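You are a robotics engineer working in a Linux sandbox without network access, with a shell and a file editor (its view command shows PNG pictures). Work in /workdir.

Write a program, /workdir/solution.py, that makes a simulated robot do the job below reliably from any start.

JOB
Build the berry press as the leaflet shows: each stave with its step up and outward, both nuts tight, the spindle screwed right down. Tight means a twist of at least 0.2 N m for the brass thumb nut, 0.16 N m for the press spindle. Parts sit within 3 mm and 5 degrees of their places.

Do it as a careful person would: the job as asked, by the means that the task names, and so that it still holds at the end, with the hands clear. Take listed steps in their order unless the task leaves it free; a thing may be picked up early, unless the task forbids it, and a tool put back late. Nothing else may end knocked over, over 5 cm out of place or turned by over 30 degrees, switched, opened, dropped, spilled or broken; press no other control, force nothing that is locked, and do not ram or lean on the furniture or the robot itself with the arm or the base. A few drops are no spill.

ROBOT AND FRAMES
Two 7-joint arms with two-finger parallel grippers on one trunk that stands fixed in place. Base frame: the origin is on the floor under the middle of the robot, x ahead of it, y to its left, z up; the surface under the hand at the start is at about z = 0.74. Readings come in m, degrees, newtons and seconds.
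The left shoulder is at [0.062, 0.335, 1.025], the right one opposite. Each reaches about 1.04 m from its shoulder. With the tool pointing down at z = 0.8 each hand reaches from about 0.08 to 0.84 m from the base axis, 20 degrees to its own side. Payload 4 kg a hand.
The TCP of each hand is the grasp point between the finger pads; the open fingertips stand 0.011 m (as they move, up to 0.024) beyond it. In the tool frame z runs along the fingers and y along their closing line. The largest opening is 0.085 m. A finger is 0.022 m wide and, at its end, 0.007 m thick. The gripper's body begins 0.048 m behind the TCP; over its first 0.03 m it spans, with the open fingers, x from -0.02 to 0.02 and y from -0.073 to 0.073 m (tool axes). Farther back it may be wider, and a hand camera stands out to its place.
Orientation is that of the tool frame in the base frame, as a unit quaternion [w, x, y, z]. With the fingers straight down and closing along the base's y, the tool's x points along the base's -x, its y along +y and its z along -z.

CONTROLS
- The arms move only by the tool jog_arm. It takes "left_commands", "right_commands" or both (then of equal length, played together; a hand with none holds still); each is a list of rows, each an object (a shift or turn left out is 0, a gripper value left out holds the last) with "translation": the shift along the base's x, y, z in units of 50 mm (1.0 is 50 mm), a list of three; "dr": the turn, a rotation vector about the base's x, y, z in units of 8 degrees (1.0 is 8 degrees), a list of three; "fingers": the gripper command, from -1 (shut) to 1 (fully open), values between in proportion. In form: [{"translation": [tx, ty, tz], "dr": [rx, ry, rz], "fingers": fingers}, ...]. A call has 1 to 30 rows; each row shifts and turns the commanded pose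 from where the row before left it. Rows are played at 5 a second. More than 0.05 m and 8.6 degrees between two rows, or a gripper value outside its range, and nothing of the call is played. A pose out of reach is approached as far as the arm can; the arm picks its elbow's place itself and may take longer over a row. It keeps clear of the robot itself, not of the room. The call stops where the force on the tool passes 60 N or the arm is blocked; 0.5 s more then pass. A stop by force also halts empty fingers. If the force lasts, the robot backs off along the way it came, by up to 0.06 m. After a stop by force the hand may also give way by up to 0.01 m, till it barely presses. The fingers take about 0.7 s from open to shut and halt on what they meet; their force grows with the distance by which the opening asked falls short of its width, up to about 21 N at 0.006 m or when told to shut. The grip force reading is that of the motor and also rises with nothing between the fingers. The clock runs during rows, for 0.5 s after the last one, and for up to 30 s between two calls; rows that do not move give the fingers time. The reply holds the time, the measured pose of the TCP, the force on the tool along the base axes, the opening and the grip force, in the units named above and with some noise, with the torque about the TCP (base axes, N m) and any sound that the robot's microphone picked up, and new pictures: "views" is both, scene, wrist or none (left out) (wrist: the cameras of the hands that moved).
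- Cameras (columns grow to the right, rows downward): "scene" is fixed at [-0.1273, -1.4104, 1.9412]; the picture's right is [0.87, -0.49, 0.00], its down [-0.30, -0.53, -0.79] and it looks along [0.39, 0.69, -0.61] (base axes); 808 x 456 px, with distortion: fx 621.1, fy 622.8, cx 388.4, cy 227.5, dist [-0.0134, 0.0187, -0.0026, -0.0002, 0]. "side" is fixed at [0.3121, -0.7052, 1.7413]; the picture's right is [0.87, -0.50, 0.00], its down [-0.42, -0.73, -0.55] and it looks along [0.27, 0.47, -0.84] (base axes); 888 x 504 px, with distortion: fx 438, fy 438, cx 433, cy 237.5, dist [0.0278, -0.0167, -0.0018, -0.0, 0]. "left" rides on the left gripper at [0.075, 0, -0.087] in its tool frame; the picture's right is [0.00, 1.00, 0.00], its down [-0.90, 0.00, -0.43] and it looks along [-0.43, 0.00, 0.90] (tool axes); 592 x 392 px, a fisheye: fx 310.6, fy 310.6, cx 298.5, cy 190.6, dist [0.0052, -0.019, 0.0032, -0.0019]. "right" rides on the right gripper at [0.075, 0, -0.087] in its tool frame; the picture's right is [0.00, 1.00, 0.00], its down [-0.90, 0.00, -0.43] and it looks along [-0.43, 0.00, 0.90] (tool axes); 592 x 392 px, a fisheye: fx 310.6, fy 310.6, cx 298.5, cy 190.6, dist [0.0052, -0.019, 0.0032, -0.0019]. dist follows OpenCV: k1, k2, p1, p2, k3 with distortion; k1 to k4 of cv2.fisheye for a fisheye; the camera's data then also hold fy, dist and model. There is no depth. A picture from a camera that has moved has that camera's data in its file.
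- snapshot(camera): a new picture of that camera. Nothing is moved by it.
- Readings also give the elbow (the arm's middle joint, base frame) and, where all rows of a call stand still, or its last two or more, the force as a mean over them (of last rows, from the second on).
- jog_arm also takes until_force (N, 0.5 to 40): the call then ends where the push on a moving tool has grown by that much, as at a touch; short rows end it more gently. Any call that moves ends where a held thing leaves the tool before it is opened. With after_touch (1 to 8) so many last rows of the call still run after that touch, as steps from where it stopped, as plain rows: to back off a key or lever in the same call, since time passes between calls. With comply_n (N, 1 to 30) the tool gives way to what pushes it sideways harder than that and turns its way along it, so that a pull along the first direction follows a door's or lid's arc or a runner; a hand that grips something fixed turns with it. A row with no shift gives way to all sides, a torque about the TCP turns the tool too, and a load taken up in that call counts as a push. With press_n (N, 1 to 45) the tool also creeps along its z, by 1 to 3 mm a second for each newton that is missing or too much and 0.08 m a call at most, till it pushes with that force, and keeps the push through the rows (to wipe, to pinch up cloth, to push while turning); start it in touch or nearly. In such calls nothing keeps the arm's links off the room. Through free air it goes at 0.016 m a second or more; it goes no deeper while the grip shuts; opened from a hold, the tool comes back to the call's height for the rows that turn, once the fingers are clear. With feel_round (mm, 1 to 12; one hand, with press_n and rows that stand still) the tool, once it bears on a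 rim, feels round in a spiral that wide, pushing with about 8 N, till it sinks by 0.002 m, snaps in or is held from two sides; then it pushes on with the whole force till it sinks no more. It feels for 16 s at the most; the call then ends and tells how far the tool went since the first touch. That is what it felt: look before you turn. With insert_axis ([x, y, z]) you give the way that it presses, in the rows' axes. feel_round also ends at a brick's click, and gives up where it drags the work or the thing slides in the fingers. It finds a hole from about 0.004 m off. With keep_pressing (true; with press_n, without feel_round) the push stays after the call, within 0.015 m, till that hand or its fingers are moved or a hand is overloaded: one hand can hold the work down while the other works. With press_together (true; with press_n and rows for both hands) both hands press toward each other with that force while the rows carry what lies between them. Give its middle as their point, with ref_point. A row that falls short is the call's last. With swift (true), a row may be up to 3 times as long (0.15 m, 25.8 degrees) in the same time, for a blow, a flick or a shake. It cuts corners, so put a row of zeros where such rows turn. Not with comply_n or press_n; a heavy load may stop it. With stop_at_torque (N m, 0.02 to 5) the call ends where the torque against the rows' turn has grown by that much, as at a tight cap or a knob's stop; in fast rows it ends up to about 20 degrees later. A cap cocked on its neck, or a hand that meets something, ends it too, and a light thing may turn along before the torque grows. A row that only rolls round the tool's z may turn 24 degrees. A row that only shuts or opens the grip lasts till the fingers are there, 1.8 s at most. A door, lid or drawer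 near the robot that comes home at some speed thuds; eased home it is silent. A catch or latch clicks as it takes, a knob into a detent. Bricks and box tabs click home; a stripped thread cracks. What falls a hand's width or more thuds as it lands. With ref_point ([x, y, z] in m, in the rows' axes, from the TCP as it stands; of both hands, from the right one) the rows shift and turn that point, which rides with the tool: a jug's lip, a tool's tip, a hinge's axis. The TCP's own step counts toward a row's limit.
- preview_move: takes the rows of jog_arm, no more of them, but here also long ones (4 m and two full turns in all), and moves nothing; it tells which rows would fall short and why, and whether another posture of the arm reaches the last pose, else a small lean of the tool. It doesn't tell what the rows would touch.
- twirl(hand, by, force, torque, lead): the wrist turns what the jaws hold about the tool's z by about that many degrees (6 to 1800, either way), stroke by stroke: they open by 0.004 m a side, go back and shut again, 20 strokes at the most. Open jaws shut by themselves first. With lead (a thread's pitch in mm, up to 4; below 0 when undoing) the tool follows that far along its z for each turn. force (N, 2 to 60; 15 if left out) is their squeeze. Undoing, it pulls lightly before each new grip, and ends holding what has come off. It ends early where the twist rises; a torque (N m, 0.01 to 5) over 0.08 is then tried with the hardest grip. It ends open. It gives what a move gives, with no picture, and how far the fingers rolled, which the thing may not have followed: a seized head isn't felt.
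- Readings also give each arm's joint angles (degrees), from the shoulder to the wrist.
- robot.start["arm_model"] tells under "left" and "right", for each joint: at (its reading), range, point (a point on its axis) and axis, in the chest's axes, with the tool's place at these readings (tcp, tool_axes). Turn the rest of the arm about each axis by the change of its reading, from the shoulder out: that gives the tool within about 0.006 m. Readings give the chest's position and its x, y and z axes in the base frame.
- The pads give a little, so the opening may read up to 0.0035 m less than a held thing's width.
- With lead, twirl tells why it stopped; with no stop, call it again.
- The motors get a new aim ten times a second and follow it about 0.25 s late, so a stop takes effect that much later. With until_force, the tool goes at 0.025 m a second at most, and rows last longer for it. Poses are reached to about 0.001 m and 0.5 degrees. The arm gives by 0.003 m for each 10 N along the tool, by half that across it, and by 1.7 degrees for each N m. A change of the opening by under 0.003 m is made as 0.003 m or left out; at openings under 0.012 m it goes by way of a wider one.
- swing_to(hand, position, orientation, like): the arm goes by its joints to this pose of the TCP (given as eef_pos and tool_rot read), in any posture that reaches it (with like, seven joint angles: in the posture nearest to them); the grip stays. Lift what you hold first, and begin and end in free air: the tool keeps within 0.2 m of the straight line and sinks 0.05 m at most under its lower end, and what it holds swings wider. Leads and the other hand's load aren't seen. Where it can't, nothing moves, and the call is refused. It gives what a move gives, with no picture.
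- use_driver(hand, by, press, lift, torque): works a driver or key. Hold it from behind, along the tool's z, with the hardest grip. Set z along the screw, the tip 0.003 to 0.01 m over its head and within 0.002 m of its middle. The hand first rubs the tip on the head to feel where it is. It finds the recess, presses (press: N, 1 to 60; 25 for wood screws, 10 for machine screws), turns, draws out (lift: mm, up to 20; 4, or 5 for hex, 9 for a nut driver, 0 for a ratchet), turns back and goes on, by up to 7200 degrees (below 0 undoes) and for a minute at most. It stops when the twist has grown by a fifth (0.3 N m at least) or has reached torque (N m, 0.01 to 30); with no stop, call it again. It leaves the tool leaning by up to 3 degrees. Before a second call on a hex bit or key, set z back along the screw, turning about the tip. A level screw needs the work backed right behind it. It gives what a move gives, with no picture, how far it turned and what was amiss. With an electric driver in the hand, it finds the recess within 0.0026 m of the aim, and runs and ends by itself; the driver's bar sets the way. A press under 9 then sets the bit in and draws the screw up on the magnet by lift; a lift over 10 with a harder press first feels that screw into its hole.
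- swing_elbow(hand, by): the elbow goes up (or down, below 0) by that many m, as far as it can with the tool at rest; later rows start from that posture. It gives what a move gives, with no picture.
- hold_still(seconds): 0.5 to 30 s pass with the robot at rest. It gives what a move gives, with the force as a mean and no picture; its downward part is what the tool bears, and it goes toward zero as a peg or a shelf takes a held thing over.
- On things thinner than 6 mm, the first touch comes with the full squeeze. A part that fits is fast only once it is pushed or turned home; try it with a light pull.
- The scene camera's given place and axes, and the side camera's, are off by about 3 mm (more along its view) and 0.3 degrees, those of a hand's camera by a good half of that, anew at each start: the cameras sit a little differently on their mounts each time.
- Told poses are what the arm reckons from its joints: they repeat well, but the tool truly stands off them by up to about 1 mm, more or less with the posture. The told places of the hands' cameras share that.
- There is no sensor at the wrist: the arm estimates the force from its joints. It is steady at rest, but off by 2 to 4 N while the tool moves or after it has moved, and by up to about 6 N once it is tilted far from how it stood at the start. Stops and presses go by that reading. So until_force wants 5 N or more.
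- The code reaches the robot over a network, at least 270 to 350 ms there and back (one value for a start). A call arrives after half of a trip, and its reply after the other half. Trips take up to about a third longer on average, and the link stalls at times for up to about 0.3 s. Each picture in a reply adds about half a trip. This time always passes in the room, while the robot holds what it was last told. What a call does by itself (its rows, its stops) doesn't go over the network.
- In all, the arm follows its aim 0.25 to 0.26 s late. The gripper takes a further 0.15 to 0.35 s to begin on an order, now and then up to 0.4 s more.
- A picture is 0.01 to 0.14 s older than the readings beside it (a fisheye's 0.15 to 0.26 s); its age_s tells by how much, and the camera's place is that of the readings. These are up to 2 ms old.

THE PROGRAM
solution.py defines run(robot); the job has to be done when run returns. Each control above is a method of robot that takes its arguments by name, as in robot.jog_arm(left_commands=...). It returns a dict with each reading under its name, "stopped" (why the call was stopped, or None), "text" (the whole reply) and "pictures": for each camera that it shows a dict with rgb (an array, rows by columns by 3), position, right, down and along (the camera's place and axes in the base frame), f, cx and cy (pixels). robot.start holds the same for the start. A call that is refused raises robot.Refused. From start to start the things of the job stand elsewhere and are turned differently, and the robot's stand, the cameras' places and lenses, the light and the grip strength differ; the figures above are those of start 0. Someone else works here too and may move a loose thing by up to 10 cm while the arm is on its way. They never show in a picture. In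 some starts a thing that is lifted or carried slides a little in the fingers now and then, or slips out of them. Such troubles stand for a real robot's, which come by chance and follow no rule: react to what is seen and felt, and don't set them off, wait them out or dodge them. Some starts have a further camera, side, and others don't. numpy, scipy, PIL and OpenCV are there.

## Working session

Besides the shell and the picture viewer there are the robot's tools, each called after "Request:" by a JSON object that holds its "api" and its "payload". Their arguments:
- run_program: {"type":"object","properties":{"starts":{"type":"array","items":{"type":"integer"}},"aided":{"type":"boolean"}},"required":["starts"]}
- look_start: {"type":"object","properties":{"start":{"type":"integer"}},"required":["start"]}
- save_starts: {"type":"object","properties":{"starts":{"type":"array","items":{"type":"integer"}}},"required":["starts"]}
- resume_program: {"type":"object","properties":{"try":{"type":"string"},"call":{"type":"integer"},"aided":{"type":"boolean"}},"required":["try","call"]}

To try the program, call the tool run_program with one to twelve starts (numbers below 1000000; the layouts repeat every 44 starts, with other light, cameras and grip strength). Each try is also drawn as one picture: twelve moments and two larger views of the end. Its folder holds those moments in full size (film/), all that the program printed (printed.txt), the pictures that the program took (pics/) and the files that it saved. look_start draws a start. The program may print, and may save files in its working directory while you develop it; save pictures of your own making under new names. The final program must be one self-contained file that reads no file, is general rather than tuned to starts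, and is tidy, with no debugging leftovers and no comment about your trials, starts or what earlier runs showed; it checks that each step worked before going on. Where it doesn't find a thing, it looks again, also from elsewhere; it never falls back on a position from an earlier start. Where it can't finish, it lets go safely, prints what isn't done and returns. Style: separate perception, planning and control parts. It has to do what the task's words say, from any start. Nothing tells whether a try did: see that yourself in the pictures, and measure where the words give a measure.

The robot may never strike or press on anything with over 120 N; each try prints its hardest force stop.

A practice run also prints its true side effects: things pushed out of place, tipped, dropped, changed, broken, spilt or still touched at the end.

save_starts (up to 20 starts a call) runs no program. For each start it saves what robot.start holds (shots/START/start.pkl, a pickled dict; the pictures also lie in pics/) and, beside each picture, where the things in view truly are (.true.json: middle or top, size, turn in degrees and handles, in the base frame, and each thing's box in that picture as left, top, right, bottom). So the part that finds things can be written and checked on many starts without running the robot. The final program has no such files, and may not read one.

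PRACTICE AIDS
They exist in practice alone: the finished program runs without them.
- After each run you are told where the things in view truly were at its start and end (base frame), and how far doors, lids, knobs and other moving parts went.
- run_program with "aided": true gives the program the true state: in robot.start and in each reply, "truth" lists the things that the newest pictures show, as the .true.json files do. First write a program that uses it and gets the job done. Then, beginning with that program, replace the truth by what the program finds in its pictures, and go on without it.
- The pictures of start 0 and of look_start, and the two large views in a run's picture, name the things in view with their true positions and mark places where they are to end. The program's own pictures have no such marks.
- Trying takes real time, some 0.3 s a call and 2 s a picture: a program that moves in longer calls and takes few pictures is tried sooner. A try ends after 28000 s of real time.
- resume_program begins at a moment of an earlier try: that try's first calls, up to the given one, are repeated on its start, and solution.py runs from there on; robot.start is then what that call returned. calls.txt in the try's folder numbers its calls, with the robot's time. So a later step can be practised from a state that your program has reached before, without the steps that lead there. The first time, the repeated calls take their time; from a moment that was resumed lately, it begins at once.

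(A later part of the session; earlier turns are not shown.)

```bash
cd /workdir; cat src/h_job.py
```

```text
# =====================================================================================
# The job
# =====================================================================================

ATTEMPTS = 5
REAR_SLOTS, FRONT_SLOTS = (3, 4, 5, 6, 7), (8, 9, 0, 1, 2)
ON_BASE = frame((0, 0, BASE_TOP))
NUT_SEAT = BASE_TOP + POST_HEIGHT + BEAM_HEIGHT
SPINDLE_SEAT = BASE_TOP + PAN_PLATE + STAMP_HEIGHT
NUT_TORQUE, SPINDLE_TORQUE = 0.33, 0.22


class Job(Worker):
    """The leaflet's steps. Each can be taken again after a mishap."""

    def steps(self):
        return [("finding the parts", self.find_parts),
                ("placing the base", self.place_base),
                ("the pan", self.fit_pan),
                ("checking the cameras", self.check_cameras),
                *((f"the stave in slot {slot + 1}", functools.partial(self.fit_stave, slot)) for slot in REAR_SLOTS + FRONT_SLOTS),
                ("the hoop", self.fit_hoop),
                ("the stamp", self.fit_stamp),
                *((f"post {k + 1}", functools.partial(self.fit_post, rod)) for k, rod in enumerate(RODS)),
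                ("the beam", self.fit_beam),
                *((f"{verb} nut {k + 1}", functools.partial(step, rod)) for k, rod in enumerate(RODS)
                  for verb, step in (("starting", self.start_nut), ("tightening", self.tighten_nut))),
                ("starting the spindle", self.start_spindle),
                ("screwing the spindle down", self.screw_spindle)]

    def persist(self, step):
        """Takes a step; after a mishap it sorts things out and tries again."""
        for attempt in range(ATTEMPTS):
            try:
                if attempt:
                    self.clear_hands()
                    self.survey()
                return step()
            except Trouble as trouble:
                print(f"Trouble: {trouble}.")
        raise Trouble(f"it failed {ATTEMPTS} times")

    # ---- What the steps share

    def nearest(self, names):
        """Of these parts, the loose one that is nearest to a shoulder."""
        loose = [name for name in names if name in self.scene.things and name not in self.scene.fitted]
        if not loose:
            raise Trouble(f"no loose {kind_of(names[0])} has been found")
        return min(loose, key=lambda name: min(gap(self.scene[name].pose, frame(place)) for place in SHOULDER.values()))

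    def obtain(self, name, reference, place, rise, turn=0.0):
        """Gets a part into the hand that can bring it to `place`, which is given in the frame of
        the thing `reference`. Gives that hand, and the place turned so that it suits the grip."""
        places = turns_of(place, kind_of(name))
        for _ in range(3):
            points = self.scene.obstacles(name)
            goals = [self.scene[reference].pose @ place for place in places]

            def placing(side, grip):
                return choose_goal(side, grip, goals, rise, points, turn=turn)

            side, grip = choose_grip(self.scene[name], fitting_grips(kind_of(name)), points, lambda s, g: placing(s, g)[1])
            if side is not None:
                hand, index = self.use(side), placing(side, grip)[0]
                if kind_of(name) != "stave":
                    self.measure(reference, self.look_round(hand, self.sighting_point(reference, goals[index])))
                self.take(hand, name, grip)
                return hand, places[index]
            self.set_aside(name)
        raise Trouble(f"no hand can bring the {name} to its place")

    def sighting_point(self, reference, goal):
        height = {"base": ROD_TOP - 0.05, "pan": PAN_PLATE, "beam": BEAM_HEIGHT}[reference]
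        return np.array([*goal[:2, 3], self.scene[reference].pose[2, 3] + height])

    def line_up(self, hand, reference, place, height):
        """Looks from this height over a place at the load and at what it goes on. Gives the load's goal."""
        goal = self.scene[reference].pose @ place
        self.travel(hand, raised(hand.pose_for(goal), height))
        view = hand.look()
        self.measure_load(hand, [view])
        fit = locate(self.scene[reference], [view], [*self.scene.others(reference), hand.carried])
        if fit.count >= 30 and (fit.support < 0.25 or gap(fit.pose, self.scene[reference].pose) > 0.004):
            raise Trouble(f"the {reference} is not seen where it was")
        return goal

    def insert(self, name, reference, place, entry):
        """Fits a part that has to find its way in at the height `entry` over its place. Gives the hand."""
        hand, place = self.obtain(name, reference, place, entry + 0.016)
        goal = self.seat(hand, lambda: self.line_up(hand, reference, place, entry + 0.016), entry, max(entry - 0.008, entry / 2))
        self.bottom_out(hand, goal)
        self.leave(hand, goal)
        return hand

    def leave(self, hand, goal):
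        """Lets go of a part in its place and checks that it stays there."""
        name = hand.load_name
        self.let_go(hand, goal, HOVER)
        fit = locate(self.scene[name], [hand.look()], self.scene.others(name))
        if fit.count >= 12 and (fit.support < 0.2 or gap(fit.pose, goal) > 0.005):
            raise Trouble(f"the {name} did not stay in its place")
        self.scene.fitted.add(name)

    # ---- The steps

    def find_parts(self):
        if not self.surveys:
            for hand in self.hands.values():
                self.swing_clear(hand)
            self.survey()
        missing = [name for name in ("base", *LOOSE) if name not in self.scene.things and name != "block"]
        if missing and self.surveys < 3:
            raise Trouble(f"not seen: {', '.join(missing)}")
        self.calibrate(self.use("left" if self.scene["pan"].pose[1, 3] > 0 else "right"))

    def place_base(self):
        """Brings the base to where both hands can reach all of the press."""
        base = self.scene["base"]
        self.measure("base", self.look_round(self.use("left"), apply(base.pose, (0, 0, 0.1)), 0.3))
        site, names = choose_site(self.scene)
        if site is not base.pose:
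            kept_clear = np.vstack([base.at(blend(base.pose, site, share)).surface() for share in (0.5, 1)])
            for name in names:
                self.set_aside(name, kept_clear)
            self.carry_base(site)

    def fit_pan(self):
        """The pins leave the pan some play; it is set down again if it is far off their middle."""
        for allowed in (0.0012, 0.0016, 0.003):
            self.scene.fitted.discard("pan")
            hand = self.insert("pan", "base", ON_BASE, PIN_HEIGHT)
            views = self.look_round(hand, apply(self.scene["pan"].pose, (0, 0, PAN_PLATE)), 0.3)
            self.measure("base", views)
            self.measure("pan", views)
            miss = inverse(self.scene["base"].pose @ ON_BASE) @ self.scene["pan"].pose
            if max(gap(miss, np.eye(4)), SLOT_RADIUS * abs(math.radians(yaw_of(miss)))) < allowed:
                return
        raise Trouble("the pan is off the middle of the base")

    def check_cameras(self):
        for side in SHOULDER:
            self.calibrate(self.use(side))

    def fit_stave(self, slot):
        hand, place = self.obtain(self.nearest(STAVES), "pan", PAN_SLOTS[slot], 0.1)
        pan = self.scene["pan"]

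        def line_up():
            goal = pan.pose @ place
            lookout = raised(hand.pose_for(goal), STAVE_LENGTH + 0.012)
            self.travel(hand, shifted(lookout, (place_of(pan.pose) - place_of(goal) + 0.02 * lookout[:3, 0]) * (1, 1, 0)))
            view = hand.look()
            self.measure_load(hand, [view])
            self.measure("pan", [view])
            goal = pan.pose @ place
            hand.move(raised(hand.pose_for(goal), STAVE_LENGTH + 0.008), raised(hand.pose_for(goal), 0.03), pace=STEADY)
            return goal

        goal = self.seat(hand, line_up, PAN_PLATE - SLOT_FLOOR, 0.012)
        self.bottom_out(hand, goal)
        self.leave(hand, goal)

    def fit_hoop(self):
        """The inner finger stops on the staves' tops; from there the hoop slides down onto their steps."""
        lift = 0.014
        hand, place = self.obtain("hoop", "pan", frame((0, 0, SLOT_FLOOR + STAVE_STEP + lift)), 0.03)
        goal = self.seat(hand, lambda: self.line_up(hand, "pan", place, 0.03), STAVE_LENGTH - STAVE_STEP - lift, 0.002)
        self.leave(hand, raised(goal, -lift))

    def fit_stamp(self):
        self.insert("stamp", "pan", frame((0, 0, PAN_PLATE)), SLOT_FLOOR + STAVE_LENGTH - PAN_PLATE)

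    def fit_post(self, rod):
        self.insert(self.nearest(POSTS), "base", ON_BASE @ rod, ROD_TOP - BASE_TOP)

    def fit_beam(self):
        self.insert("beam", "base", ON_BASE @ frame((0, 0, POST_HEIGHT), 90), ROD_TOP - BASE_TOP - POST_HEIGHT)

    def measure_on_thread(self, hand, name):
        """Corrects the height and turn of a nut or the spindle. Gives its height over the table."""
        thing = self.scene[name]
        fit = locate_on_axis(thing, [hand.look()], [])
        if not fit.good(0.3):
            raise Trouble(f"the {name} is not seen on its thread")
        thing.pose = frame((*thing.pose[:2, 3], fit.pose[2, 3]), yaw_of(fit.pose))
        return thing.pose[2, 3] - TABLE_Z

    def start_nut(self, rod):
        """Sets a nut on a rod's end; let go, it sinks to where its thread begins."""
        name = self.nearest(NUTS)
        hand, place = self.obtain(name, "base", rod @ frame((0, 0, ROD_TOP)), 0.03)
        for offset in SEARCH[1:]:
            goal = self.line_up(hand, "base", place, 0.025)
            hover = raised(hand.pose_for(shifted(goal, 0.001 * offset)), 0.004)
            hand.move(raised(hover, 0.003), hover, pace=0.01)
            hand.settle(hover, place_of(hand.load.pose))
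            if not hand.touch(-0.018 * UP, 5):
                raise Trouble(f"the {name} has missed its rod")
            grip, sunk = hand.grip, goal[2, 3] - hand.carried.pose[2, 3]
            self.let_go(hand, raised(goal, -max(sunk, 0.006)), 0)
            if self.measure_on_thread(hand, name) < ROD_TOP - 0.005:
                self.scene.fitted.add(name)
                return
            self.close_on(hand, name, grip)
            hand.move(raised(hand.aim, 0.015), pace=SLOW)
        raise Trouble(f"the {name} does not go onto its rod")

    def tighten_nut(self, rod):
        axis = self.scene["base"].pose @ rod
        name = min((nut for nut in NUTS if nut in self.scene.fitted), key=lambda nut: gap(self.scene[nut].pose, axis))
        nut = self.scene[name]
        hand = self.use(min(SHOULDER, key=lambda side: gap(self.hands[side].aim, axis) + 0.1 * gap(frame(SHOULDER[side]), axis)))
        grip = Grip((0, 0, 0.003), 0, azimuth(hand.side, place_of(axis)), 0, 0.026, 0.012)
        hand.set_opening(grip.opening)
        self.travel(hand, raised(frame(place_of(nut.pose)) @ grip.pose, 0.03))
        for _ in range(16):
            height = self.measure_on_thread(hand, name)
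            pose = frame(place_of(nut.pose)) @ grip.pose
            hand.move(pose, pace=0.01)
            hand.settle(pose)
            tight = hand.twirl(360 * max(1.0, min(2.5, (height - NUT_SEAT) / NUT_PITCH)), NUT_PITCH, NUT_TORQUE)
            if tight and self.measure_on_thread(hand, name) < NUT_SEAT + 0.002:
                hand.move(raised(hand.aim, HOVER), pace=STEADY)
                return
        raise Trouble(f"the {name} does not get tight")

    def start_spindle(self):
        """Sets the spindle into the bush and turns it till a light pull shows that the thread has caught."""
        turn = -24
        hand, place = self.obtain("spindle", "beam", frame((0, 0, BEAM_HEIGHT)), 0.03, turn)
        goal = self.line_up(hand, "beam", place, 0.03)
        helper = self.partner(hand)
        helper.set_opening(MAX_OPENING)
        side_view = choose_side_view(helper.side, place_of(goal) + 0.02 * UP, yaw_of(goal), helper.body,
                                     self.surroundings(helper), [gripper(hand.pose_for(goal), hand.opening)])
        if side_view is not None:
            self.travel(helper, side_view)
        for offset in SEARCH[:10]:
            hand.move(raised(hand.pose_for(goal), 0.008), pace=0.01)
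            self.measure_load(hand, [hand.look()] + [helper.look() for _ in range(side_view is not None)])
            hover = raised(hand.pose_for(shifted(goal, 0.0013 * offset)), 0.003)
            hand.move(hover, pace=SLOW)
            hand.settle(hover, place_of(hand.load.pose), 0.0003)
            hand.touch(-0.012 * UP)
            axis = frame(place_of(hand.carried.pose))
            hand.follow([axis @ frame(yaw=turn * share) @ inverse(axis) @ hand.aim for share in (0.25, 0.5, 0.75, 1)])
            low = hand.pose
            hand.go(raised(hand.aim, 0.007), pace=CREEP)
            hand.rest()
            if hand.pose[2, 3] - low[2, 3] < 0.003:
                hand.go(low, pace=SLOW)
                self.let_go(hand, frame(place_of(goal) - 0.0015 * UP, yaw_of(hand.carried.pose)), HOVER)
                self.scene.fitted.add("spindle")
                return
        raise Trouble("the spindle's thread does not catch")

    def screw_spindle(self):
        """Turns the spindle by the ends of its bar, half a turn at a time and gently for the last of the way."""
        spindle = self.scene["spindle"]
        hand = self.use(min(SHOULDER, key=lambda side: gap(frame(SHOULDER[side]), spindle.pose)))
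        grip = Grip((0, 0, BAR_Z), 0.009, 0, 0, BAR_LENGTH, 0.015)
        middle = azimuth(hand.side, place_of(spindle.pose))

        def wound_back():
            return frame(place_of(spindle.pose), middle + 20 + wrap(yaw_of(spindle.pose) - middle - 20, 180)) @ grip.pose

        hand.set_opening(grip.opening)
        self.travel(hand, raised(wound_back(), 0.035))
        for _ in range(30):
            way = self.measure_on_thread(hand, "spindle") - SPINDLE_SEAT
            hand.move(wound_back(), pace=0.01)
            hand.settle(wound_back(), tolerance=0.0006)
            hand.set_opening(0)
            if not hand.spans(BAR_LENGTH):
                hand.set_opening(grip.opening)
                raise Trouble("the fingers did not get hold of the spindle's bar")
            start, stroke = hand.pose, wrap(yaw_of(hand.aim) - middle) + 90
            brisk = np.clip(360 * (way - 0.002) / SPINDLE_PITCH, 0, stroke)
            stopped = hand.screw(brisk, 20, stop_at_torque=0.45) or hand.screw(stroke - brisk, 2, stop_at_torque=SPINDLE_TORQUE)
            twist = 0.0
            if stopped:
                hand.screw(4, 1)
                twist = hand.twist()
            spindle.pose = hand.pose @ inverse(start) @ spindle.pose
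            hand.set_opening(grip.opening)
            if stopped and twist - hand.twist() > 0.25 and self.measure_on_thread(hand, "spindle") < SPINDLE_SEAT + 0.002:
                hand.move(raised(hand.aim, 0.04), pace=STEADY)
                return
        raise Trouble("the spindle does not get tight")


def run(robot):
    job = Job(robot)
    steps_left = job.steps()
    try:
        while steps_left:
            job.persist(steps_left[0][1])
            steps_left.pop(0)
        print("The press is built.")
    except Trouble as trouble:
        print(f"Giving up, as {trouble}. Not done: {', '.join(title for title, _ in steps_left)}.")
    for _ in range(3):
        with contextlib.suppress(Trouble):
            return job.clear_hands()
```

```bash
cd /workdir; cat src/g_skills.py
```

```text
PARK = {"left": tool_pose((0.24, 0.5, 1.08), 45), "right": tool_pose((0.24, -0.5, 1.08), -45)}
HOVER = 0.05
SEARCH = np.vstack([[(0, 0, 0)] * 2, ring(1, 0, 4), ring(1.5, 0, 4, 45), ring(2.2, 0, 8)])


class Worker:
    """The two hands' skills: getting about, looking, taking, seating and letting go."""

    def __init__(self, robot):
        self.link = Link(robot)
        self.hands = {side: Hand(self.link, side) for side in SHOULDER}
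        self.scene = Scene()
        self.surveys = 0

    # ---- Getting about

    def partner(self, hand):
        return self.hands["left" if hand.side == "right" else "right"]

    def surroundings(self, hand):
        other = self.partner(hand)
        return np.vstack([self.scene.obstacles(), other.body.at(other.pose).surface(0.012)])

    def travel(self, hand, target):
        hand.move(*route(hand.side, hand.aim, target, hand.body, self.surroundings(hand)))

    def park(self, hand):
        if gap(hand.aim, PARK[hand.side]) > 0.02:
            self.travel(hand, PARK[hand.side])
        if np.abs(wrap(np.subtract(hand.reading("joint angles"), easy_joints(hand.side, hand.aim)))).max() > 50:
            hand.swing(PARK[hand.side])

    def use(self, side):
        """This hand, with the other one out of its way."""
        hand = self.hands[side]
        self.park(self.partner(hand))
        return hand

    def swing_clear(self, hand):
        """Parks a hand without a planned way: straight up, then by its joints."""
        hand.aim = hand.pose
        hand.go(within_reach(hand.side, raised(hand.aim, max(0.0, PARK[hand.side][2, 3] - hand.aim[2, 3]))), pace=STEADY)
        hand.swing(PARK[hand.side])

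    def withdraw(self, hand):
        """Lifts a hand out of wherever it was stopped, and puts away what it still holds."""
        points = self.scene.obstacles()
        hand.aim = hand.pose
        rise = next((z for z in steps(0, 0.24, 0.02) if clearance(hand.body, raised(hand.aim, z), points) > 0.025), 0.1)
        hand.go(raised(hand.aim, rise), pace=0.01)
        hand.aim = hand.pose
        if hand.empty:
            hand.load = None
        if hand.load:
            self.put_away(hand)
        try:
            self.park(hand)
        except Trouble:
            self.swing_clear(hand)

    def clear_hands(self):
        """Leaves both hands empty and parked."""
        for hand in sorted(self.hands.values(), key=lambda hand: hand.load is not None):
            self.withdraw(hand)

    # ---- Looking

    def survey(self):
        """Looks over the whole table with both hands, each time from other places."""
        views = []
        for side in SHOULDER:
            hand = self.use(side)
            hand.set_opening(MAX_OPENING)
            for pose in lookouts(side, self.surveys):
                if clearance(hand.body, pose, self.scene.obstacles()) > 0.021:
                    self.travel(hand, pose)
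                    views.append(hand.look())
        self.surveys += 1
        self.scene.update(Survey(views))

    def look_round(self, hand, point, distance=0.25, turns=(-45, 45)):
        """Views of a point with the empty hand turned these ways."""
        hand.set_opening(MAX_OPENING)
        views = []
        for turn in turns:
            self.travel(hand, choose_viewpoint(hand.side, point, turn, distance, hand.body, self.surroundings(hand)))
            views.append(hand.look())
        return views

    def calibrate(self, hand):
        """Finds how the hand's camera sits on its mount, from the holes of the empty pan."""
        pan = self.scene["pan"]
        views = self.look_round(hand, apply(pan.pose, (0, 0, PAN_PLATE)), turns=(-85, 0, 85))
        hand.mount, pan.pose = calibrate_mount(views, pan, self.scene.others("pan"))

    def measure(self, name, views):
        """Corrects a thing's pose in the scene from close views."""
        held = [hand.carried for hand in self.hands.values() if hand.load]
        fit = locate(self.scene[name], views, self.scene.others(name) + held)
        if not fit.good(0.4):
            raise Trouble(f"the {name} is not seen where it was")
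        self.scene.put(name, fit.pose)

    def measure_load(self, hand, views):
        """Corrects how the load sits in the fingers; the first view is the hand's own."""
        if hand.empty:
            raise Trouble(f"the {hand.load_name} has slipped out of the fingers")
        tool = views[0].tool
        fit = locate_held(hand.load.at(tool @ hand.load.pose), views, self.scene.others())
        if fit.count >= 12 and fit.support < 0.25:
            raise Trouble(f"the {hand.load_name} is not seen in the fingers")
        if fit.good(0.4):
            hand.load.pose = inverse(tool) @ fit.pose

    # ---- Taking and letting go

    def reach_for(self, hand, name, grip, look=True):
        """Brings the open fingers round a thing, as a rule after a close look at it."""
        thing = self.scene[name]
        hand.set_opening(grip.opening)
        self.travel(hand, within_reach(hand.side, backed(thing.pose @ grip.pose, HOVER)))
        if look:
            self.measure(name, [hand.look()])
        pose = thing.pose @ grip.pose
        near = backed(pose, 0.022)
        hand.move(near)
        hand.settle(near)
        if hand.touch(0.022 * pose[:3, 2], 10, SLOW):
            hand.move(backed(hand.aim, HOVER), pace=STEADY)
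            raise Trouble(f"the fingers met something on the way to the {name}")

    def close_on(self, hand, name, grip):
        hand.set_opening(0)
        if not hand.spans(grip.width):
            hand.set_opening(grip.opening)
            hand.move(backed(hand.aim, HOVER), pace=STEADY)
            raise Trouble(f"the fingers did not get hold of the {name}")
        thing = self.scene.things.pop(name)
        miss = inverse(hand.pose) @ thing.pose @ grip.pose
        held = frame((miss[0, 3], 0, miss[2, 3])) @ inverse(grip.pose)
        hand.load, hand.load_name, hand.grip = thing.at(held), name, grip

    def take(self, hand, name, grip):
        """Grips a thing, lifts it and sees how it sits in the fingers."""
        in_rack = name in self.scene.riders("rack")
        self.reach_for(hand, name, grip)
        self.close_on(hand, name, grip)
        hand.move(raised(hand.aim, 0.03), pace=0.01)
        if not in_rack:
            self.measure_load(hand, [hand.look()])

    def let_go(self, hand, pose=None, draw=0.035):
        """Opens and draws back. The scene gets the load at `pose`, else where the hand had it."""
        thing = hand.carried if pose is None else hand.load.at(pose)
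        self.scene.things[hand.load_name], hand.load = thing, None
        hand.set_opening(hand.grip.loose)
        hand.move(backed(hand.aim, draw), pace=0.01)

    def set_down(self, hand, spot):
        """Puts the load on the table at this pose."""
        self.travel(hand, raised(hand.pose_for(spot), 0.035))
        self.measure_load(hand, [hand.look()])
        hand.move(raised(hand.pose_for(spot), 0.015), pace=STEADY)
        hand.touch(-0.025 * UP, pace=SLOW)
        self.let_go(hand, spot, HOVER)

    def set_aside(self, name, kept_clear=np.zeros((0, 3))):
        """Moves a part to a handy, free place on the table, and stands it up if it lies."""
        side, grip, spot = plan_move(self.scene[name], self.scene.obstacles(name), kept_clear, self.scene.table)
        hand = self.use(side)
        self.take(hand, name, grip)
        self.set_down(hand, spot)

    def put_away(self, hand):
        """Sets the load down on a free place by feel, however it may sit in the fingers by now."""
        spot = plan_put_away(hand.side, hand.load, hand.grip, self.scene.obstacles(), self.scene.table)
        self.travel(hand, within_reach(hand.side, raised(hand.pose_for(spot), 0.12)))
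        with contextlib.suppress(Trouble):
            self.measure_load(hand, [hand.look()])
        hand.go(raised(hand.pose_for(spot), 0.06), pace=SLOW, until_force=8)
        hand.touch(-0.07 * UP, pace=SLOW)
        self.let_go(hand, spot, HOVER)

    def seat(self, hand, line_up, entry, enough, step=0.001):
        """Lowers the load into a close fit, trying round about where it catches.

        `line_up()` looks and gives the load's goal. It can first catch at the height `entry`
        over that goal, and is taken to be in once it is less than `enough` over it.
        """
        for attempt, offset in enumerate(SEARCH):
            if attempt in (0, 1, 6, 10):
                goal = line_up()
            hover = raised(hand.pose_for(shifted(goal, offset * step)), entry + 0.003)
            hand.move(raised(hover, 0.003), hover, pace=0.01)
            hand.settle(hover, place_of(hand.load.pose))
            hand.touch(-(entry + 0.003 - enough + 0.004) * UP)
            if hand.carried.pose[2, 3] - goal[2, 3] < enough:
                return goal
            hand.move(raised(hand.aim, hover[2, 3] + 0.003 - hand.aim[2, 3]), pace=SLOW)
        raise Trouble(f"the {hand.load_name} does not go into its place")

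    def bottom_out(self, hand, goal):
        """Lowers the seated load till it rests, which has to be at its goal."""
        hand.touch(-(hand.carried.pose[2, 3] - goal[2, 3] + 0.006) * UP, 7, SLOW)
        if hand.carried.pose[2, 3] - goal[2, 3] > 0.003:
            raise Trouble(f"the {hand.load_name} does not go all the way down")

    # ---- Both hands together

    def carry(self, grips, poses, **options):
        """Both hands take the base through these poses. Gives the reason if they stopped early."""
        for first in range(0, len(poses), MAX_ROWS):
            plans = {side: rows_along(self.hands[side].aim, [pose @ grip for pose in poses[first:first + MAX_ROWS]])
                     for side, grip in grips.items()}
            stopped = self.link.call("jog_arm", **{f"{side}_commands": plans[side][0] for side in plans}, **options)["stopped"]
            for side, hand in self.hands.items():
                hand.aim = hand.pose if stopped else plans[side][1]
            if stopped:
                return stopped
        return None

    def set_both(self, opening):
        self.link.call("jog_arm", **{f"{side}_commands": [finger_row(opening)] for side in SHOULDER})

    def carry_base(self, site):
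        """Lifts the base by its two rods and sets it down at the site."""
        base = self.scene["base"]
        grips = plan_carry(base, site, self.scene.obstacles("base"))
        self.use("left")
        for side, grip in grips.items():
            self.reach_for(self.hands[side], "base", grip, look=side == "left")
        start = base.pose
        holds = {side: inverse(start) @ hand.aim for side, hand in self.hands.items()}
        count = max(2, math.ceil(gap(start, site) / 0.008), math.ceil(abs(wrap(yaw_of(site) - yaw_of(start))) / 3))
        way = ([raised(start, z) for z in steps(0, CARRY_HEIGHT, 0.006)]
               + [raised(blend(start, site, share), CARRY_HEIGHT) for share in np.linspace(0, 1, count + 1)]
               + [raised(site, z) for z in steps(0.012, CARRY_HEIGHT, 0.006)[::-1]])
        self.set_both(0)
        stopped = "did not get hold of its rods"
        if all(hand.spans(0.008) for hand in self.hands.values()):
            stopped = self.carry(holds, way)
            now = self.hands["left"].aim @ inverse(holds["left"])
            self.carry(holds, [raised(now, -z) for z in steps(0, now[2, 3] - TABLE_Z + 0.003, 0.002)], until_force=10)
        now = self.hands["left"].pose @ inverse(holds["left"])
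        self.scene.put("base", frame((*now[:2, 3], TABLE_Z), yaw_of(now)))
        self.set_both(grips["left"].opening)
        for hand in self.hands.values():
            hand.move(backed(hand.aim, 0.06), pace=STEADY)
        if stopped:
            raise Trouble(f"the hands with the base {stopped}")
```

```bash
cd /workdir; cat runs/045_start0/log.txt | cut -c1-220 | tail -n 190
```

```text
[471] locate_held stave 1 [-1.3 -3.5 -0.4][-2.1  1.4  0.6] 0.79 97 <measure_load
[471] locate pan 1 [ 0.5 -0.3  0. ][ 0.  0. -0.] 1.00 46 <measure
[478] touch [ -0.  -0. -13.] False went -13.2 [0.4560 -0.0603 0.7800 y-108.2 t0.3] [-0.9  0.2 -0.3]
[479] touch [ -0.  -0. -14.] True went -8.9 [0.4580 -0.0602 0.7711 y-108.2 t0.2] [ 0.6 -1.2  0.3]
[482] locate stave 1 [-1.   1.3  0. ][0.  0.  5.8] 0.71 75 <leave
[482] saved 13 clock 957.9 real 292
[482] == step 14 the hoop
[486] locate hoop 1 [3.2 1.5 0. ][ 0.   0.  -3.1] 0.95 233 <measure
[493] touch [ 11.   -0.6 -19.1] False went -19.1 [0.8780 0.2981 0.7666 y-3.4 t149.8] [2.9 1.  2.9]
[493] grip hoop left [0.8792 0.2976 0.7691 y-3.2 t150.0] lean30
[494] opening 0.0049
[497] locate_held hoop 1 [-4.2 -0.2  0.7][-1.3  0.4 -3. ] 0.96 171 <measure_load
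[499] locate_held hoop 1 [-0.1  0.5 -1.9][ 1.9  0.3 -0. ] 0.74 194 <measure_load
[501] touch [ -0.  -0. -25.] True went -15.9 [0.5788 0.2138 0.7396 y-59.7 t0.1] [3.  1.2 3.9]
[508] locate pan 2 [-0.2  0.1  0. ][0.  0.  0.2] 1.00 144 <measure
[511] locate hoop 1 [0.2 1.2 0. ][ 0.  0. -0.] 0.83 287 <measure
[517] touch [  0.   0. -22.] False went -21.9 [0.5789 0.2621 0.7733 y0.1 t179.7] [ 1.1 -0.1  3.9]
[517] grip hoop left [0.5789 0.2624 0.7734 y-0.0 t180.0] lean0
[518] opening 0.0046
[520] locate_held hoop 1 [-0.7 -1.3 -3.1][ 0.1  2.9 -0.7] 0.72 255 <measure_load
[522] locate_held hoop 1 [ 0.1  0.1 -0.4][ 0.9 -0.1 -0. ] 0.72 259 <measure_load
[522] locate pan 1 [0.1 0.1 0. ][0.  0.  0.2] 1.00 32 <line_up
[525] touch [ -0.  -0. -11.] False went -11.0 [0.4714 -0.0194 0.8594 y-89.7 t0.3] [ 0.4 -0.1  3.8]
[528] locate hoop 1 [-0.7  1.1  0. ][0.  0.  1.1] 0.64 289 <leave
[528] saved 14 clock 1044.5 real 330
[528] == step 15 the stamp
[533] locate pan 2 [ 0.  -0.1  0. ][ 0.   0.  -0.1] 0.99 144 <measure
[536] locate stamp 1 [-2.4  1.1  0. ][0.  0.  1.2] 0.72 162 <measure
[542] touch [  0.   0. -22.] False went -22.1 [0.5344 0.5270 0.8434 y31.5 t179.7] [1.4 1.1 2. ]
[542] grip stamp left [0.5348 0.5284 0.8429 y31.2 t180.0] lean0
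[543] opening 0.0277
[545] locate_held stamp 1 [ 0.4 -1.1 -0.3][ 0.1  0.6 -0. ] 0.89 163 <measure_load
[547] locate_held stamp 1 [-0.   0.   0.4][0.4 0.5 0. ] 0.75 162 <measure_load
[547] locate pan 1 [-0.   0.1  0. ][0.  0.  0.5] 1.00 14 <line_up
[553] touch [ -0.  -0. -15.] False went -15.2 [0.4718 -0.0194 0.8557 y0.1 t0.1] [-0.2  0.6  1.9]
[554] touch [ -0.   -0.  -71.7] True went -65.5 [0.4728 -0.0197 0.7902 y-0.0 t0.1] [0.1 2.1 2.9]
[557] locate stamp 1 [0.6 0.3 0. ][ 0.   0.  -2.8] 0.70 90 <leave
[557] saved 15 clock 1100.9 real 355
[557] == step 16 post 1
[563] locate base 2 [ 0.3 -0.7  0. ][ 0.   0.  -0.2] 0.61 824 <measure
[566] locate post 1 [1.  2.4 0. ][ 0.   0.  -1.3] 0.80 206 <measure
[572] touch [  0.   0. -22.] False went -21.8 [0.4328 -0.3101 0.8518 y-1.1 t179.5] [-0.1 -0.2 -0.2]
[572] grip post 2 right [0.4341 -0.3117 0.8528 y-1.3 t180.0] lean0
[573] opening 0.0296
[575] locate_held post 1 [-1.3 -0.3 -1.3][ 0.2  0.  -0. ] 0.72 176 <measure_load
[577] locate_held post 1 [-0.1  0.6 -1.3][ 0.6 -0.4  0. ] 0.53 179 <measure_load
[577] locate base 1 [0.4 0.9 0. ][ 0.  0. -0.] 0.59 434 <line_up
[583] touch [ -0.  -0. -15.] False went -15.4 [0.4692 -0.1193 0.9191 y0.0 t0.2] [ 0.8 -0.7 -2.4]
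[584] touch [  -0.    -0.  -157.1] True went -149.7 [0.4692 -0.1201 0.7694 y0.0 t0.2] [-0.5 -1.   1.7]
[587] locate post 1 [0.8 0.6 0. ][0. 0. 0.] 0.31 191 <leave
[587] saved 16 clock 1161.3 real 383
[587] == step 17 post 2
[593] locate base 2 [-0.7  0.3  0. ][0.  0.  0.1] 0.62 714 <measure
[596] locate post 1 [ 1.3 -1.   0. ][0.  0.  1.1] 0.85 202 <measure
[600] touch [  0.   0. -22.] False went -22.7 [0.4516 0.2621 0.8531 y1.1 t179.4] [1.  0.  4.7]
[600] grip post 1 left [0.4510 0.2639 0.8528 y1.1 t180.0] lean0
[601] opening 0.03
[603] locate_held post 1 [ 0.2 -0.2 -0.8][ 0.5 -0.7 -0. ] 0.81 178 <measure_load
[605] locate_held post 1 [ 0.5 -0.4  0.2][-0.5  0.2 -0. ] 0.59 177 <measure_load
[605] locate base 1 [ 0.2 -0.2  0. ][0.  0.  0.1] 0.60 328 <line_up
[608] touch [ -0.  -0. -15.] False went -14.7 [0.4701 0.0803 0.9206 y-29.5 t0.6] [1.8 0.6 4.6]
[609] touch [  -0.    -0.  -158.6] True went -150.9 [0.4689 0.0808 0.7697 y-29.5 t0.6] [-1.4  3.1  4.9]
[612] locate post 1 [ 1.2 -0.8  0. ][ 0.  0. -0.] 0.28 192 <leave
[612] saved 17 clock 1215.2 real 411
[612] == step 18 the beam
[617] locate base 2 [0.4 0.9 0. ][ 0.   0.  -0.1] 0.78 623 <measure
[620] locate beam 1 [ 1.5 -0.2  0. ][ 0.  0. -0.] 0.94 373 <measure
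[623] touch [  0.   0. -22.] False went -22.0 [0.5771 0.3610 0.7658 y-29.7 t179.5] [1.6 2.  2.8]
[623] grip beam left [0.5762 0.3632 0.7659 y-30.0 t180.0] lean0
[624] opening 0.0338
[626] locate_held beam 1 [ 0.   0.4 -0.6][-0.1 -0.2 -0.4] 0.96 185 <measure_load
[628] locate_held beam 1 [-0.2 -0.  -0.5][-0.   0.8  0.1] 0.90 188 <measure_load
[628] locate base 1 [ 0.2 -0.9  0. ][ 0.  0. -0.] 0.86 232 <line_up
[635] touch [ -0.  -0. -15.] False went -14.0 [0.4700 -0.0204 0.9200 y90.2 t0.2] [0.3 1.1 0.3]
[636] touch [ -0.  -0. -34.] True went -7.1 [0.4702 -0.0201 0.9129 y90.2 t0.2] [0.9 2.  1.1]
[636] TROUBLE the beam does not go all the way down < persist go fit_beam insert bottom_out
[640] locate_held beam 1 [0.1 0.1 0.2][-0.  -0.4  0.2] 0.99 186 <measure_load
[642] touch [ -0.  -0. -70.] True went -59.7 [0.5360 0.2971 0.7392 y179.9 t0.2] [1.8 0.5 0. ]
[669] survey  MISSING []
[669] == step 18 the beam
[676] locate base 2 [ 0.1 -0.4  0. ][0. 0. 0.] 0.78 616 <measure
[679] locate beam 1 [-0.1 -0.4  0. ][0. 0. 0.] 0.94 374 <measure
[683] touch [  0.   0. -22.] False went -22.5 [0.5356 0.2969 0.7646 y-0.1 t180.0] [1.3 1.  2.8]
[683] grip beam left [0.5358 0.2974 0.7659 y0.0 t180.0] lean0
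[684] opening 0.0338
[686] locate_held beam 1 [ 0.1  0.5 -0.8][-0.1 -0.5 -0.1] 1.00 182 <measure_load
[688] locate_held beam 1 [-0.2 -0.1 -0.5][ 0.   0.7 -0. ] 0.90 183 <measure_load
[688] locate base 1 [ 0.1 -0.7  0. ][0. 0. 0.] 0.84 231 <line_up
[694] touch [ -0.  -0. -15.] False went -14.5 [0.4700 -0.0199 0.9193 y89.9 t0.1] [1.6 1.3 0.2]
[695] touch [ -0.   -0.  -33.3] True went -7.3 [0.4700 -0.0199 0.9120 y90.1 t0.1] [ 0.7  1.1 -0.8]
[695] TROUBLE the beam does not go all the way down < persist go fit_beam insert bottom_out
[699] locate_held beam 1 [0.1 0.1 0.3][-0.  -0.3  0.1] 0.99 183 <measure_load
[701] touch [ -0.  -0. -70.] True went -61.0 [0.5371 0.2980 0.7389 y-179.7 t0.1] [0.6 0.6 0.6]
[728] survey  MISSING []
[728] == step 18 the beam
[735] locate base 2 [-0.3 -0.7  0. ][0.  0.  0.2] 0.78 610 <measure
[738] locate beam 1 [-1.4 -1.   0. ][0.  0.  0.3] 0.92 372 <measure
[744] touch [  0.   0. -22.] False went -21.8 [0.5379 0.2976 0.7653 y0.3 t179.8] [3.2 2.1 3.4]
[744] grip beam left [0.5378 0.2972 0.7659 y0.3 t180.0] lean0
[745] opening 0.0338
[747] locate_held beam 1 [ 0.1  0.5 -0.7][-0.1 -0.2 -0.1] 0.99 181 <measure_load
[749] locate_held beam 1 [-0.1 -0.1 -0.4][ 0.   0.7 -0. ] 0.86 182 <measure_load
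[749] locate base 1 [ 0.4 -0.3  0. ][ 0.   0.  -0.2] 0.85 232 <line_up
[753] touch [ -0.  -0. -15.] False went -15.1 [0.4703 -0.0188 0.9195 y90.4 t0.2] [ 1.4  1.  -1.2]
[754] touch [ -0.   -0.  -33.5] True went -28.8 [0.4699 -0.0188 0.8907 y90.4 t0.4] [1.9 1.  1.4]
[757] locate beam 1 [0.1 0.1 0. ][0.  0.  0.2] 0.84 367 <leave
[757] saved 18 clock 1526.7 real 564
[757] == step 19 starting nut 1
[763] locate base 2 [0.4 0.6 0. ][ 0.   0.  -0.3] 0.91 427 <measure
[766] locate nut 1 [-1.7  0.7  0. ][ 0.   0.  -1.2] 0.61 109 <measure
[768] touch [  0.   0. -22.] False went -21.3 [0.4859 -0.3931 0.7660 y-1.3 t179.7] [0.1 0.3 0.3]
[768] grip nut 2 right [0.4858 -0.3929 0.7666 y-1.2 t180.0] lean0
[769] opening 0.0255
[771] locate_held nut 1 [-0.1  0.1  0. ][0. 0. 0.] 0.48 63 <measure_load
[773] locate_held nut 1 [ 0.1 -0.3  0. ][-0. -0. -0.] 0.45 62 <measure_load
[773] locate base 1 [ 0.1 -0.1  0. ][0.  0.  0.1] 0.87 134 <line_up
[779] touch [ -0.  -0. -18.] True went -13.9 [0.4701 -0.1197 0.9209 y29.9 t0.1] [-0.8 -1.4 -0.6]
[782] locate_on_axis nut 1 [-0.  -0.2  1.1][0. 0. 0.] 0.59 91 <measure_on_thread
[782] saved 19 clock 1575.6 real 587
[782] == step 20 tightening nut 1
[785] locate_on_axis nut 1 [-0.  -0.2 -0.4][0. 0. 0.] 0.62 91 <measure_on_thread
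[787] twirl 900 False {'stopped': None, 'clock': 1648.5, 'fingers rolled': 900.0, 'strokes': 6}
[788] locate_on_axis nut 1 [-0.  -0.2 -2.6][0. 0. 0.] 0.56 91 <measure_on_thread
[790] TROUBLE the right hand falls short of its aim < run persist go tighten_nut move
[794] TROUBLE the right hand falls short of its aim < clear_hands withdraw park travel move
[819] survey  MISSING []
[819] == step 20 tightening nut 1
[822] locate_on_axis nut 1 [-0.1 -0.3 -0.2][0. 0. 0.] 0.69 91 <measure_on_thread
[824] twirl 900 False {'stopped': None, 'clock': 1793.8, 'fingers rolled': 900.0, 'strokes': 6}
[825] locate_on_axis nut 1 [-0.  -0.1 -2.9][0. 0. 0.] 0.55 91 <measure_on_thread
[831] STOP twirl the twist at the wrist rose to the torque asked for
[831] twirl 549 True {'stopped': 'the twist at the wrist rose to the torque asked for', 'clock': 1847.5, 'fingers rolled': 400.0, 'strokes': 5}
[832] locate_on_axis nut 1 [ 0.  0. -1.][0. 0. 0.] 0.55 91 <measure_on_thread
[833] saved 20 clock 1850.5 real 779
[833] == step 21 starting nut 2
[838] locate base 2 [-0.2 -0.7  0. ][0.  0.  0.4] 0.80 532 <measure
[841] locate nut 1 [-1.8  1.5  0. ][ 0.   0.  -2.1] 0.70 108 <measure
[843] touch [  0.   0. -22.] False went -21.8 [0.4948 -0.2300 0.7670 y-2.2 t180.0] [ 1.2 -1.  -0.6]
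[843] grip nut 1 right [0.4949 -0.2294 0.7666 y-2.0 t180.0] lean0
[844] opening 0.0251
[846] locate_held nut 1 [0.1 0.2 0. ][-0.  0.  0.] 0.52 64 <measure_load
[848] locate_held nut 1 [ 0.1 -0.1  0. ][-0. -0. -0.] 0.42 65 <measure_load
[848] locate base 1 [0.5 0.8 0. ][ 0.   0.  -0.3] 0.88 229 <line_up
[854] touch [ -0.  -0. -18.] True went -15.5 [0.4693 0.0806 0.9213 y60.3 t0.2] [ 0.  -2.9  0.3]
[857] locate_on_axis nut 1 [-0.  -0.2  1.7][ 0.  0. -0.] 0.60 91 <measure_on_thread
[857] saved 21 clock 1894.3 real 803
[857] == step 22 tightening nut 2
[860] locate_on_axis nut 1 [-0.1 -0.3 -0.7][0. 0. 0.] 0.52 91 <measure_on_thread
[862] twirl 900 False {'stopped': None, 'clock': 1964.6, 'fingers rolled': 900.0, 'strokes': 6}
[863] locate_on_axis nut 1 [-0.1 -0.3 -3.8][0. 0. 0.] 0.47 91 <measure_on_thread
[865] TROUBLE the right hand falls short of its aim < run persist go tighten_nut move
[870] TROUBLE the right hand falls short of its aim < clear_hands withdraw park travel move
[896] survey  MISSING []
[896] == step 22 tightening nut 2
[899] locate_on_axis nut 1 [-0.2 -0.5  0.2][0. 0. 0.] 0.62 91 <measure_on_thread
[905] twirl 900 False {'stopped': None, 'clock': 2121.0, 'fingers rolled': 900.0, 'strokes': 6}
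[906] locate_on_axis nut 1 [-0.1 -0.4 -3. ][0. 0. 0.] 0.57 91 <measure_on_thread
[909] STOP twirl the twist at the wrist rose to the torque asked for
[909] twirl 495 True {'stopped': 'the twist at the wrist rose to the torque asked for', 'clock': 2169.4, 'fingers rolled': 370.0, 'strokes': 5}
[910] locate_on_axis nut 1 [-0.2 -0.1 -1. ][0. 0. 0.] 0.54 91 <measure_on_thread
[911] saved 22 clock 2172.3 real 1008
[911] == step 23 starting the spindle
[916] locate beam 2 [ 0.  -0.2  0. ][ 0.  0. -0.] 0.69 530 <measure
[919] locate spindle 1 [0.  2.6 0.8][ 0.2  0.  -0. ] 0.47 189 <measure
[925] touch [  4.2  -4.7 -21.1] False went -20.6 [0.4908 -0.5640 0.7673 y132.2 t163.3] [ 0.5 -1.9  0.3]
[925] grip spindle right [0.4908 -0.5627 0.7675 y132.1 t163.3] lean17
[926] opening 0.0566
[928] locate_held spindle 1 [ 2.  -0.8 -0.8][-0.1 -0.8 -7.2] 0.66 188 <measure_load
[931] locate_held spindle 1 [-0.8 -0.   0.3][-0.3  0.3 -0.4] 0.87 188 <measure_load
[931] locate beam 1 [-0.3 -0.4  0. ][0.  0.  0.1] 0.57 95 <line_up
[936] locate_held spindle 2 [-0.1  0.   1.2][ 0.1 -0.5  0.2] 0.87 351 <measure_load
[942] touch [ -0.  -0. -12.] True went -4.2 [0.4704 -0.0191 0.9127 y-29.4 t0.5] [ 1.6 -1.1  0.8]
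[948] locate_held spindle 2 [ 2.7 -3.3 -0.8][-2.5 -3.4 -2.9] 0.31 313 <measure_load
[950] TROUBLE the right hand falls short of its aim < run persist go start_spindle move
[953] STOP jog_arm stopped in row 4 (right hand): the held thing left the tool; the commanded pose is now the measured one
[955] TROUBLE the spindle has slipped out of the fingers < persist clear_hands withdraw put_away measure_load
[957] touch [ -0.  -0. -70.] True went -61.9 [0.4735 -0.2694 0.7453 y-84.5 t86.9] [-0.9 -1.3  1.5]
[984] survey  MISSING ['spindle']
[984] == step 23 starting the spindle
[984] TROUBLE the spindle has not been found < persist go start_spindle obtain __getitem__
[1011] survey  MISSING ['spindle']
[1011] == step 23 starting the spindle
[1011] TROUBLE the spindle has not been found < persist go start_spindle obtain __getitem__
[1038] survey  MISSING ['spindle']
[1038] == step 23 starting the spindle
[1038] TROUBLE the spindle has not been found < persist go start_spindle obtain __getitem__
[1066] survey  MISSING ['spindle']
[1066] == step 23 starting the spindle
[1066] TROUBLE the spindle has not been found < persist go start_spindle obtain __getitem__
[1066] TROUBLE it failed 5 times < _run_module_as_main _run_code <module> run persist
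```

```bash
cd /workdir; cat src/f_control.py; cat dev/h/full.py
```

```text
# =====================================================================================
# Control
# =====================================================================================

ROW_SHIFT, ROW_TURN, MAX_ROWS = 0.05, 8.0, 30
BRISK, STEADY, SLOW, CREEP = 0.04, 0.02, 0.006, 0.002


def quaternion(pose):
    x, y, z, w = Rotation.from_matrix(pose[:3, :3]).as_quat()
    return [float(w), float(x), float(y), float(z)]


def rows_along(start, poses):
    """Rows through the poses and the pose where they end. The robot reads three decimals,
    so each row makes up for the rounding of the one before."""
    rows, now = [], start
    for pose in poses:
        shift = np.round((pose[:3, 3] - now[:3, 3]) / ROW_SHIFT, 3)
        turn = np.round(rotation_between(now, pose) / ROW_TURN, 3)
        rows.append({"translation": shift.tolist(), "dr": turn.tolist()})
        now = frame(now[:3, 3] + shift * ROW_SHIFT) @ turned(turn * ROW_TURN) @ frame(-now[:3, 3]) @ now
    return rows, now


def finger_row(opening):
    return {"fingers": float(np.clip(2 * opening / MAX_OPENING - 1, -1, 1))}


class Link:
    """The robot and its latest readings."""

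    def __init__(self, robot):
        self.robot, self.readings = robot, robot.start

    def call(self, control, **arguments):
        try:
            reply = getattr(self.robot, control)(**arguments)
        except self.robot.Refused as refusal:
            raise Trouble(f"{control} was refused: {refusal}") from None
        if "left_eef_pos" in reply:
            self.readings = reply
        return reply


class Hand:
    """One arm with its gripper and camera.

    `aim` is the pose that it was last told; `load` is the thing that it holds, in the tool frame.
    """

    def __init__(self, link, side):
        self.link, self.side = link, side
        self.aim = self.pose
        self.mount = np.eye(4)
        self.load, self.load_name, self.grip = None, None, None

    def reading(self, name):
        return self.link.readings[f"{self.side}_{name}"]

    @property
    def pose(self):
        w, x, y, z = self.reading("tool_rot")
        pose = frame(self.reading("eef_pos"))
        pose[:3, :3] = Rotation.from_quat([x, y, z, w]).as_matrix()
        return pose

    @property
    def opening(self):
        return self.reading("grip_width")

    @property
    def force(self):
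        return np.array(self.reading("wrist_force"))

    @property
    def body(self):
        """The gripper with its load, in the tool frame."""
        return joined(gripper(np.eye(4), self.opening), *([self.load] if self.load else []))

    @property
    def carried(self):
        """The load where it is in the room."""
        return self.load.at(self.pose @ self.load.pose)

    def pose_for(self, goal):
        """The tool's pose that brings the load to this goal."""
        return goal @ inverse(self.load.pose)

    def spans(self, width):
        """Whether the shut fingers have something of this width between them."""
        return max(0.0012, width - 0.004) < self.opening < width + 0.003

    @property
    def empty(self):
        """Whether the shut fingers have met each other."""
        return self.opening < 0.0012

    def play(self, rows, **options):
        return self.link.call("jog_arm", **{f"{self.side}_commands": rows}, **options)

    def follow(self, poses, **options):
        """Goes through the poses, one row each. Gives the reason if the arm stopped early."""
        for first in range(0, len(poses), MAX_ROWS):
            rows, end = rows_along(self.aim, poses[first:first + MAX_ROWS])
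            reply = self.play(rows, **options)
            self.aim = self.pose if reply["stopped"] or "press_n" in options else end
            if reply["stopped"]:
                return reply["stopped"]
        return None

    def go(self, *targets, pace=BRISK, **options):
        """Moves in straight lines from target to target."""
        poses, start = [], self.aim
        for target in targets:
            poses += line_between(self.side, start, target, pace)
            start = target
        return self.follow(poses, **options)

    def move(self, *targets, pace=BRISK):
        """Moves through free air, and makes sure that the hand arrives."""
        for _ in range(2):
            stopped = self.go(*targets, pace=pace)
            if stopped:
                raise Trouble(f"the {self.side} hand {stopped}")
            if (np.linalg.norm(place_of(self.pose) - place_of(self.aim)) < 0.003
                    and np.linalg.norm(rotation_between(self.pose, self.aim)) < 2):
                return
            self.aim, targets = self.pose, targets[-1:]
        raise Trouble(f"the {self.side} hand falls short of its aim")

    def settle(self, target, point=(0, 0, 0), tolerance=0.0004):
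        """Trims the aim till a point in the tool frame is over the place that it has at `target`."""
        for _ in range(4):
            miss = (apply(self.pose, point) - apply(target, point)) * (1, 1, 0)
            if np.linalg.norm(miss) < tolerance:
                return
            self.go(shifted(self.aim, -0.9 * miss))

    def touch(self, way, force=6.0, pace=CREEP):
        """Shifts the hand by `way` or till it meets something. True if it did."""
        start, along = self.aim, unit(np.asarray(way, float))
        stopped = self.go(shifted(start, way), pace=pace, until_force=force)
        if stopped and "row's line" in stopped:
            self.aim = shifted(start, along * (along @ (place_of(self.pose) - place_of(start))))
        return bool(stopped)

    def swing(self, target):
        """Takes the arm to the target in a posture with the elbow up and the wrist unwound."""
        self.link.call("swing_to", hand=self.side, position=place_of(target).tolist(),
                       orientation=quaternion(target), like=easy_joints(self.side, target))
        self.aim = target

    def screw(self, by, pace, **options):
        """Rolls the tool clockwise, following the spindle's thread. Gives the reason if it stopped early."""
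        angles = np.linspace(0, by, math.ceil(by / pace) + 1)[1:]
        return self.follow([self.aim @ frame((0, 0, SPINDLE_PITCH * angle / 360), angle) for angle in angles], **options)

    def twirl(self, by, pitch, torque):
        """Screws a nut on, stroke by stroke. True if the twist has risen to the torque."""
        reply = self.link.call("twirl", hand=self.side, by=float(by), lead=1000 * pitch, torque=torque)
        self.aim = self.pose
        return "torque" in (reply["stopped"] or "")

    def twist(self):
        """The torque about the vertical that the tool feels at rest."""
        return self.rest(4)[f"{self.side}_ft_torque"][2]

    def rest(self, rows=2, **options):
        return self.play([{}] * rows, **options)

    def set_opening(self, opening):
        self.play([finger_row(opening)])

    def look(self):
        reply = self.rest(views="wrist")
        return View(reply["pictures"][self.side], place_of(self.pose), self.opening, self.mount)
import traceback
RESUME=None; LAST=99
fit_pose=_fit
def _wrap(name):
    f=globals()[name]
    def g(thing,views,*a,**k):
        r=f(thing,views,*a,**k); log(name,thing.kind,len(views),dps(thing.pose,r.pose),'%.2f'%r.support,r.count,'<'+sys._getframe(1).f_code.co_name); return r
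    globals()[name]=g
import sys
for _n_ in ('locate','locate_held','locate_on_axis'): _wrap(_n_)
_cal=calibrate_mount
def calibrate_mount(*a):
    m,p=_cal(*a); log('mount',dps(np.eye(4),m),ps(p)); return m,p
_take=Worker.close_on
def close_on(self,hand,name,grip):
    log('grip',name,hand.side,ps(hand.aim),'lean%.0f'%(180-tilt_of(hand.aim))); _take(self,hand,name,grip); log('opening',hand.opening)
Worker.close_on=close_on
_tw=Hand.twirl
def twirl(self,by,*a):
    r=_tw(self,by,*a); log('twirl',round(by),r,{k:v for k,v in brief(self.link.readings).items()}); return r
Hand.twirl=twirl
_ts=Hand.twist
def twist(self):
    r=_ts(self); log('twist',r); return r
Hand.twist=twist
_up=Scene.update
def update(self,survey):
    old={n:t.pose for n,t in self.things.items()}; _up(self,survey)
    log('survey',' '.join('%s%s'%(n,ps(t.pose)) for n,t in self.things.items() if (n not in old and 'stave' not in n) or (n in old and gap(old[n],t.pose)>0.001)),'MISSING',[n for n in LOOSE if n not in self.things])
Scene.update=update
_ti=Trouble.__init__
def _init(self,*a):
    Exception.__init__(self,*a); log('TROUBLE',*a,'<',' '.join(f.name for f in traceback.extract_stack()[-6:-1]))
Trouble.__init__=_init
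_ji=Job.__init__
def _jinit(self,robot):
    _ji(self,robot); JOB[0]=self
    if RESUME: restore(self,*RESUME)
Job.__init__=_jinit
_steps=Job.steps
def _mk(job,k,title,step):
    def go():
        log('== step',k,title); step(); save(job,str(k))
    return go
def _jsteps(self):
    return [(t,_mk(self,k,t,s)) for k,(t,s) in enumerate(_steps(self)) if (not RESUME or k>int(RESUME[1])) and k<=LAST]
Job.steps=_jsteps
```

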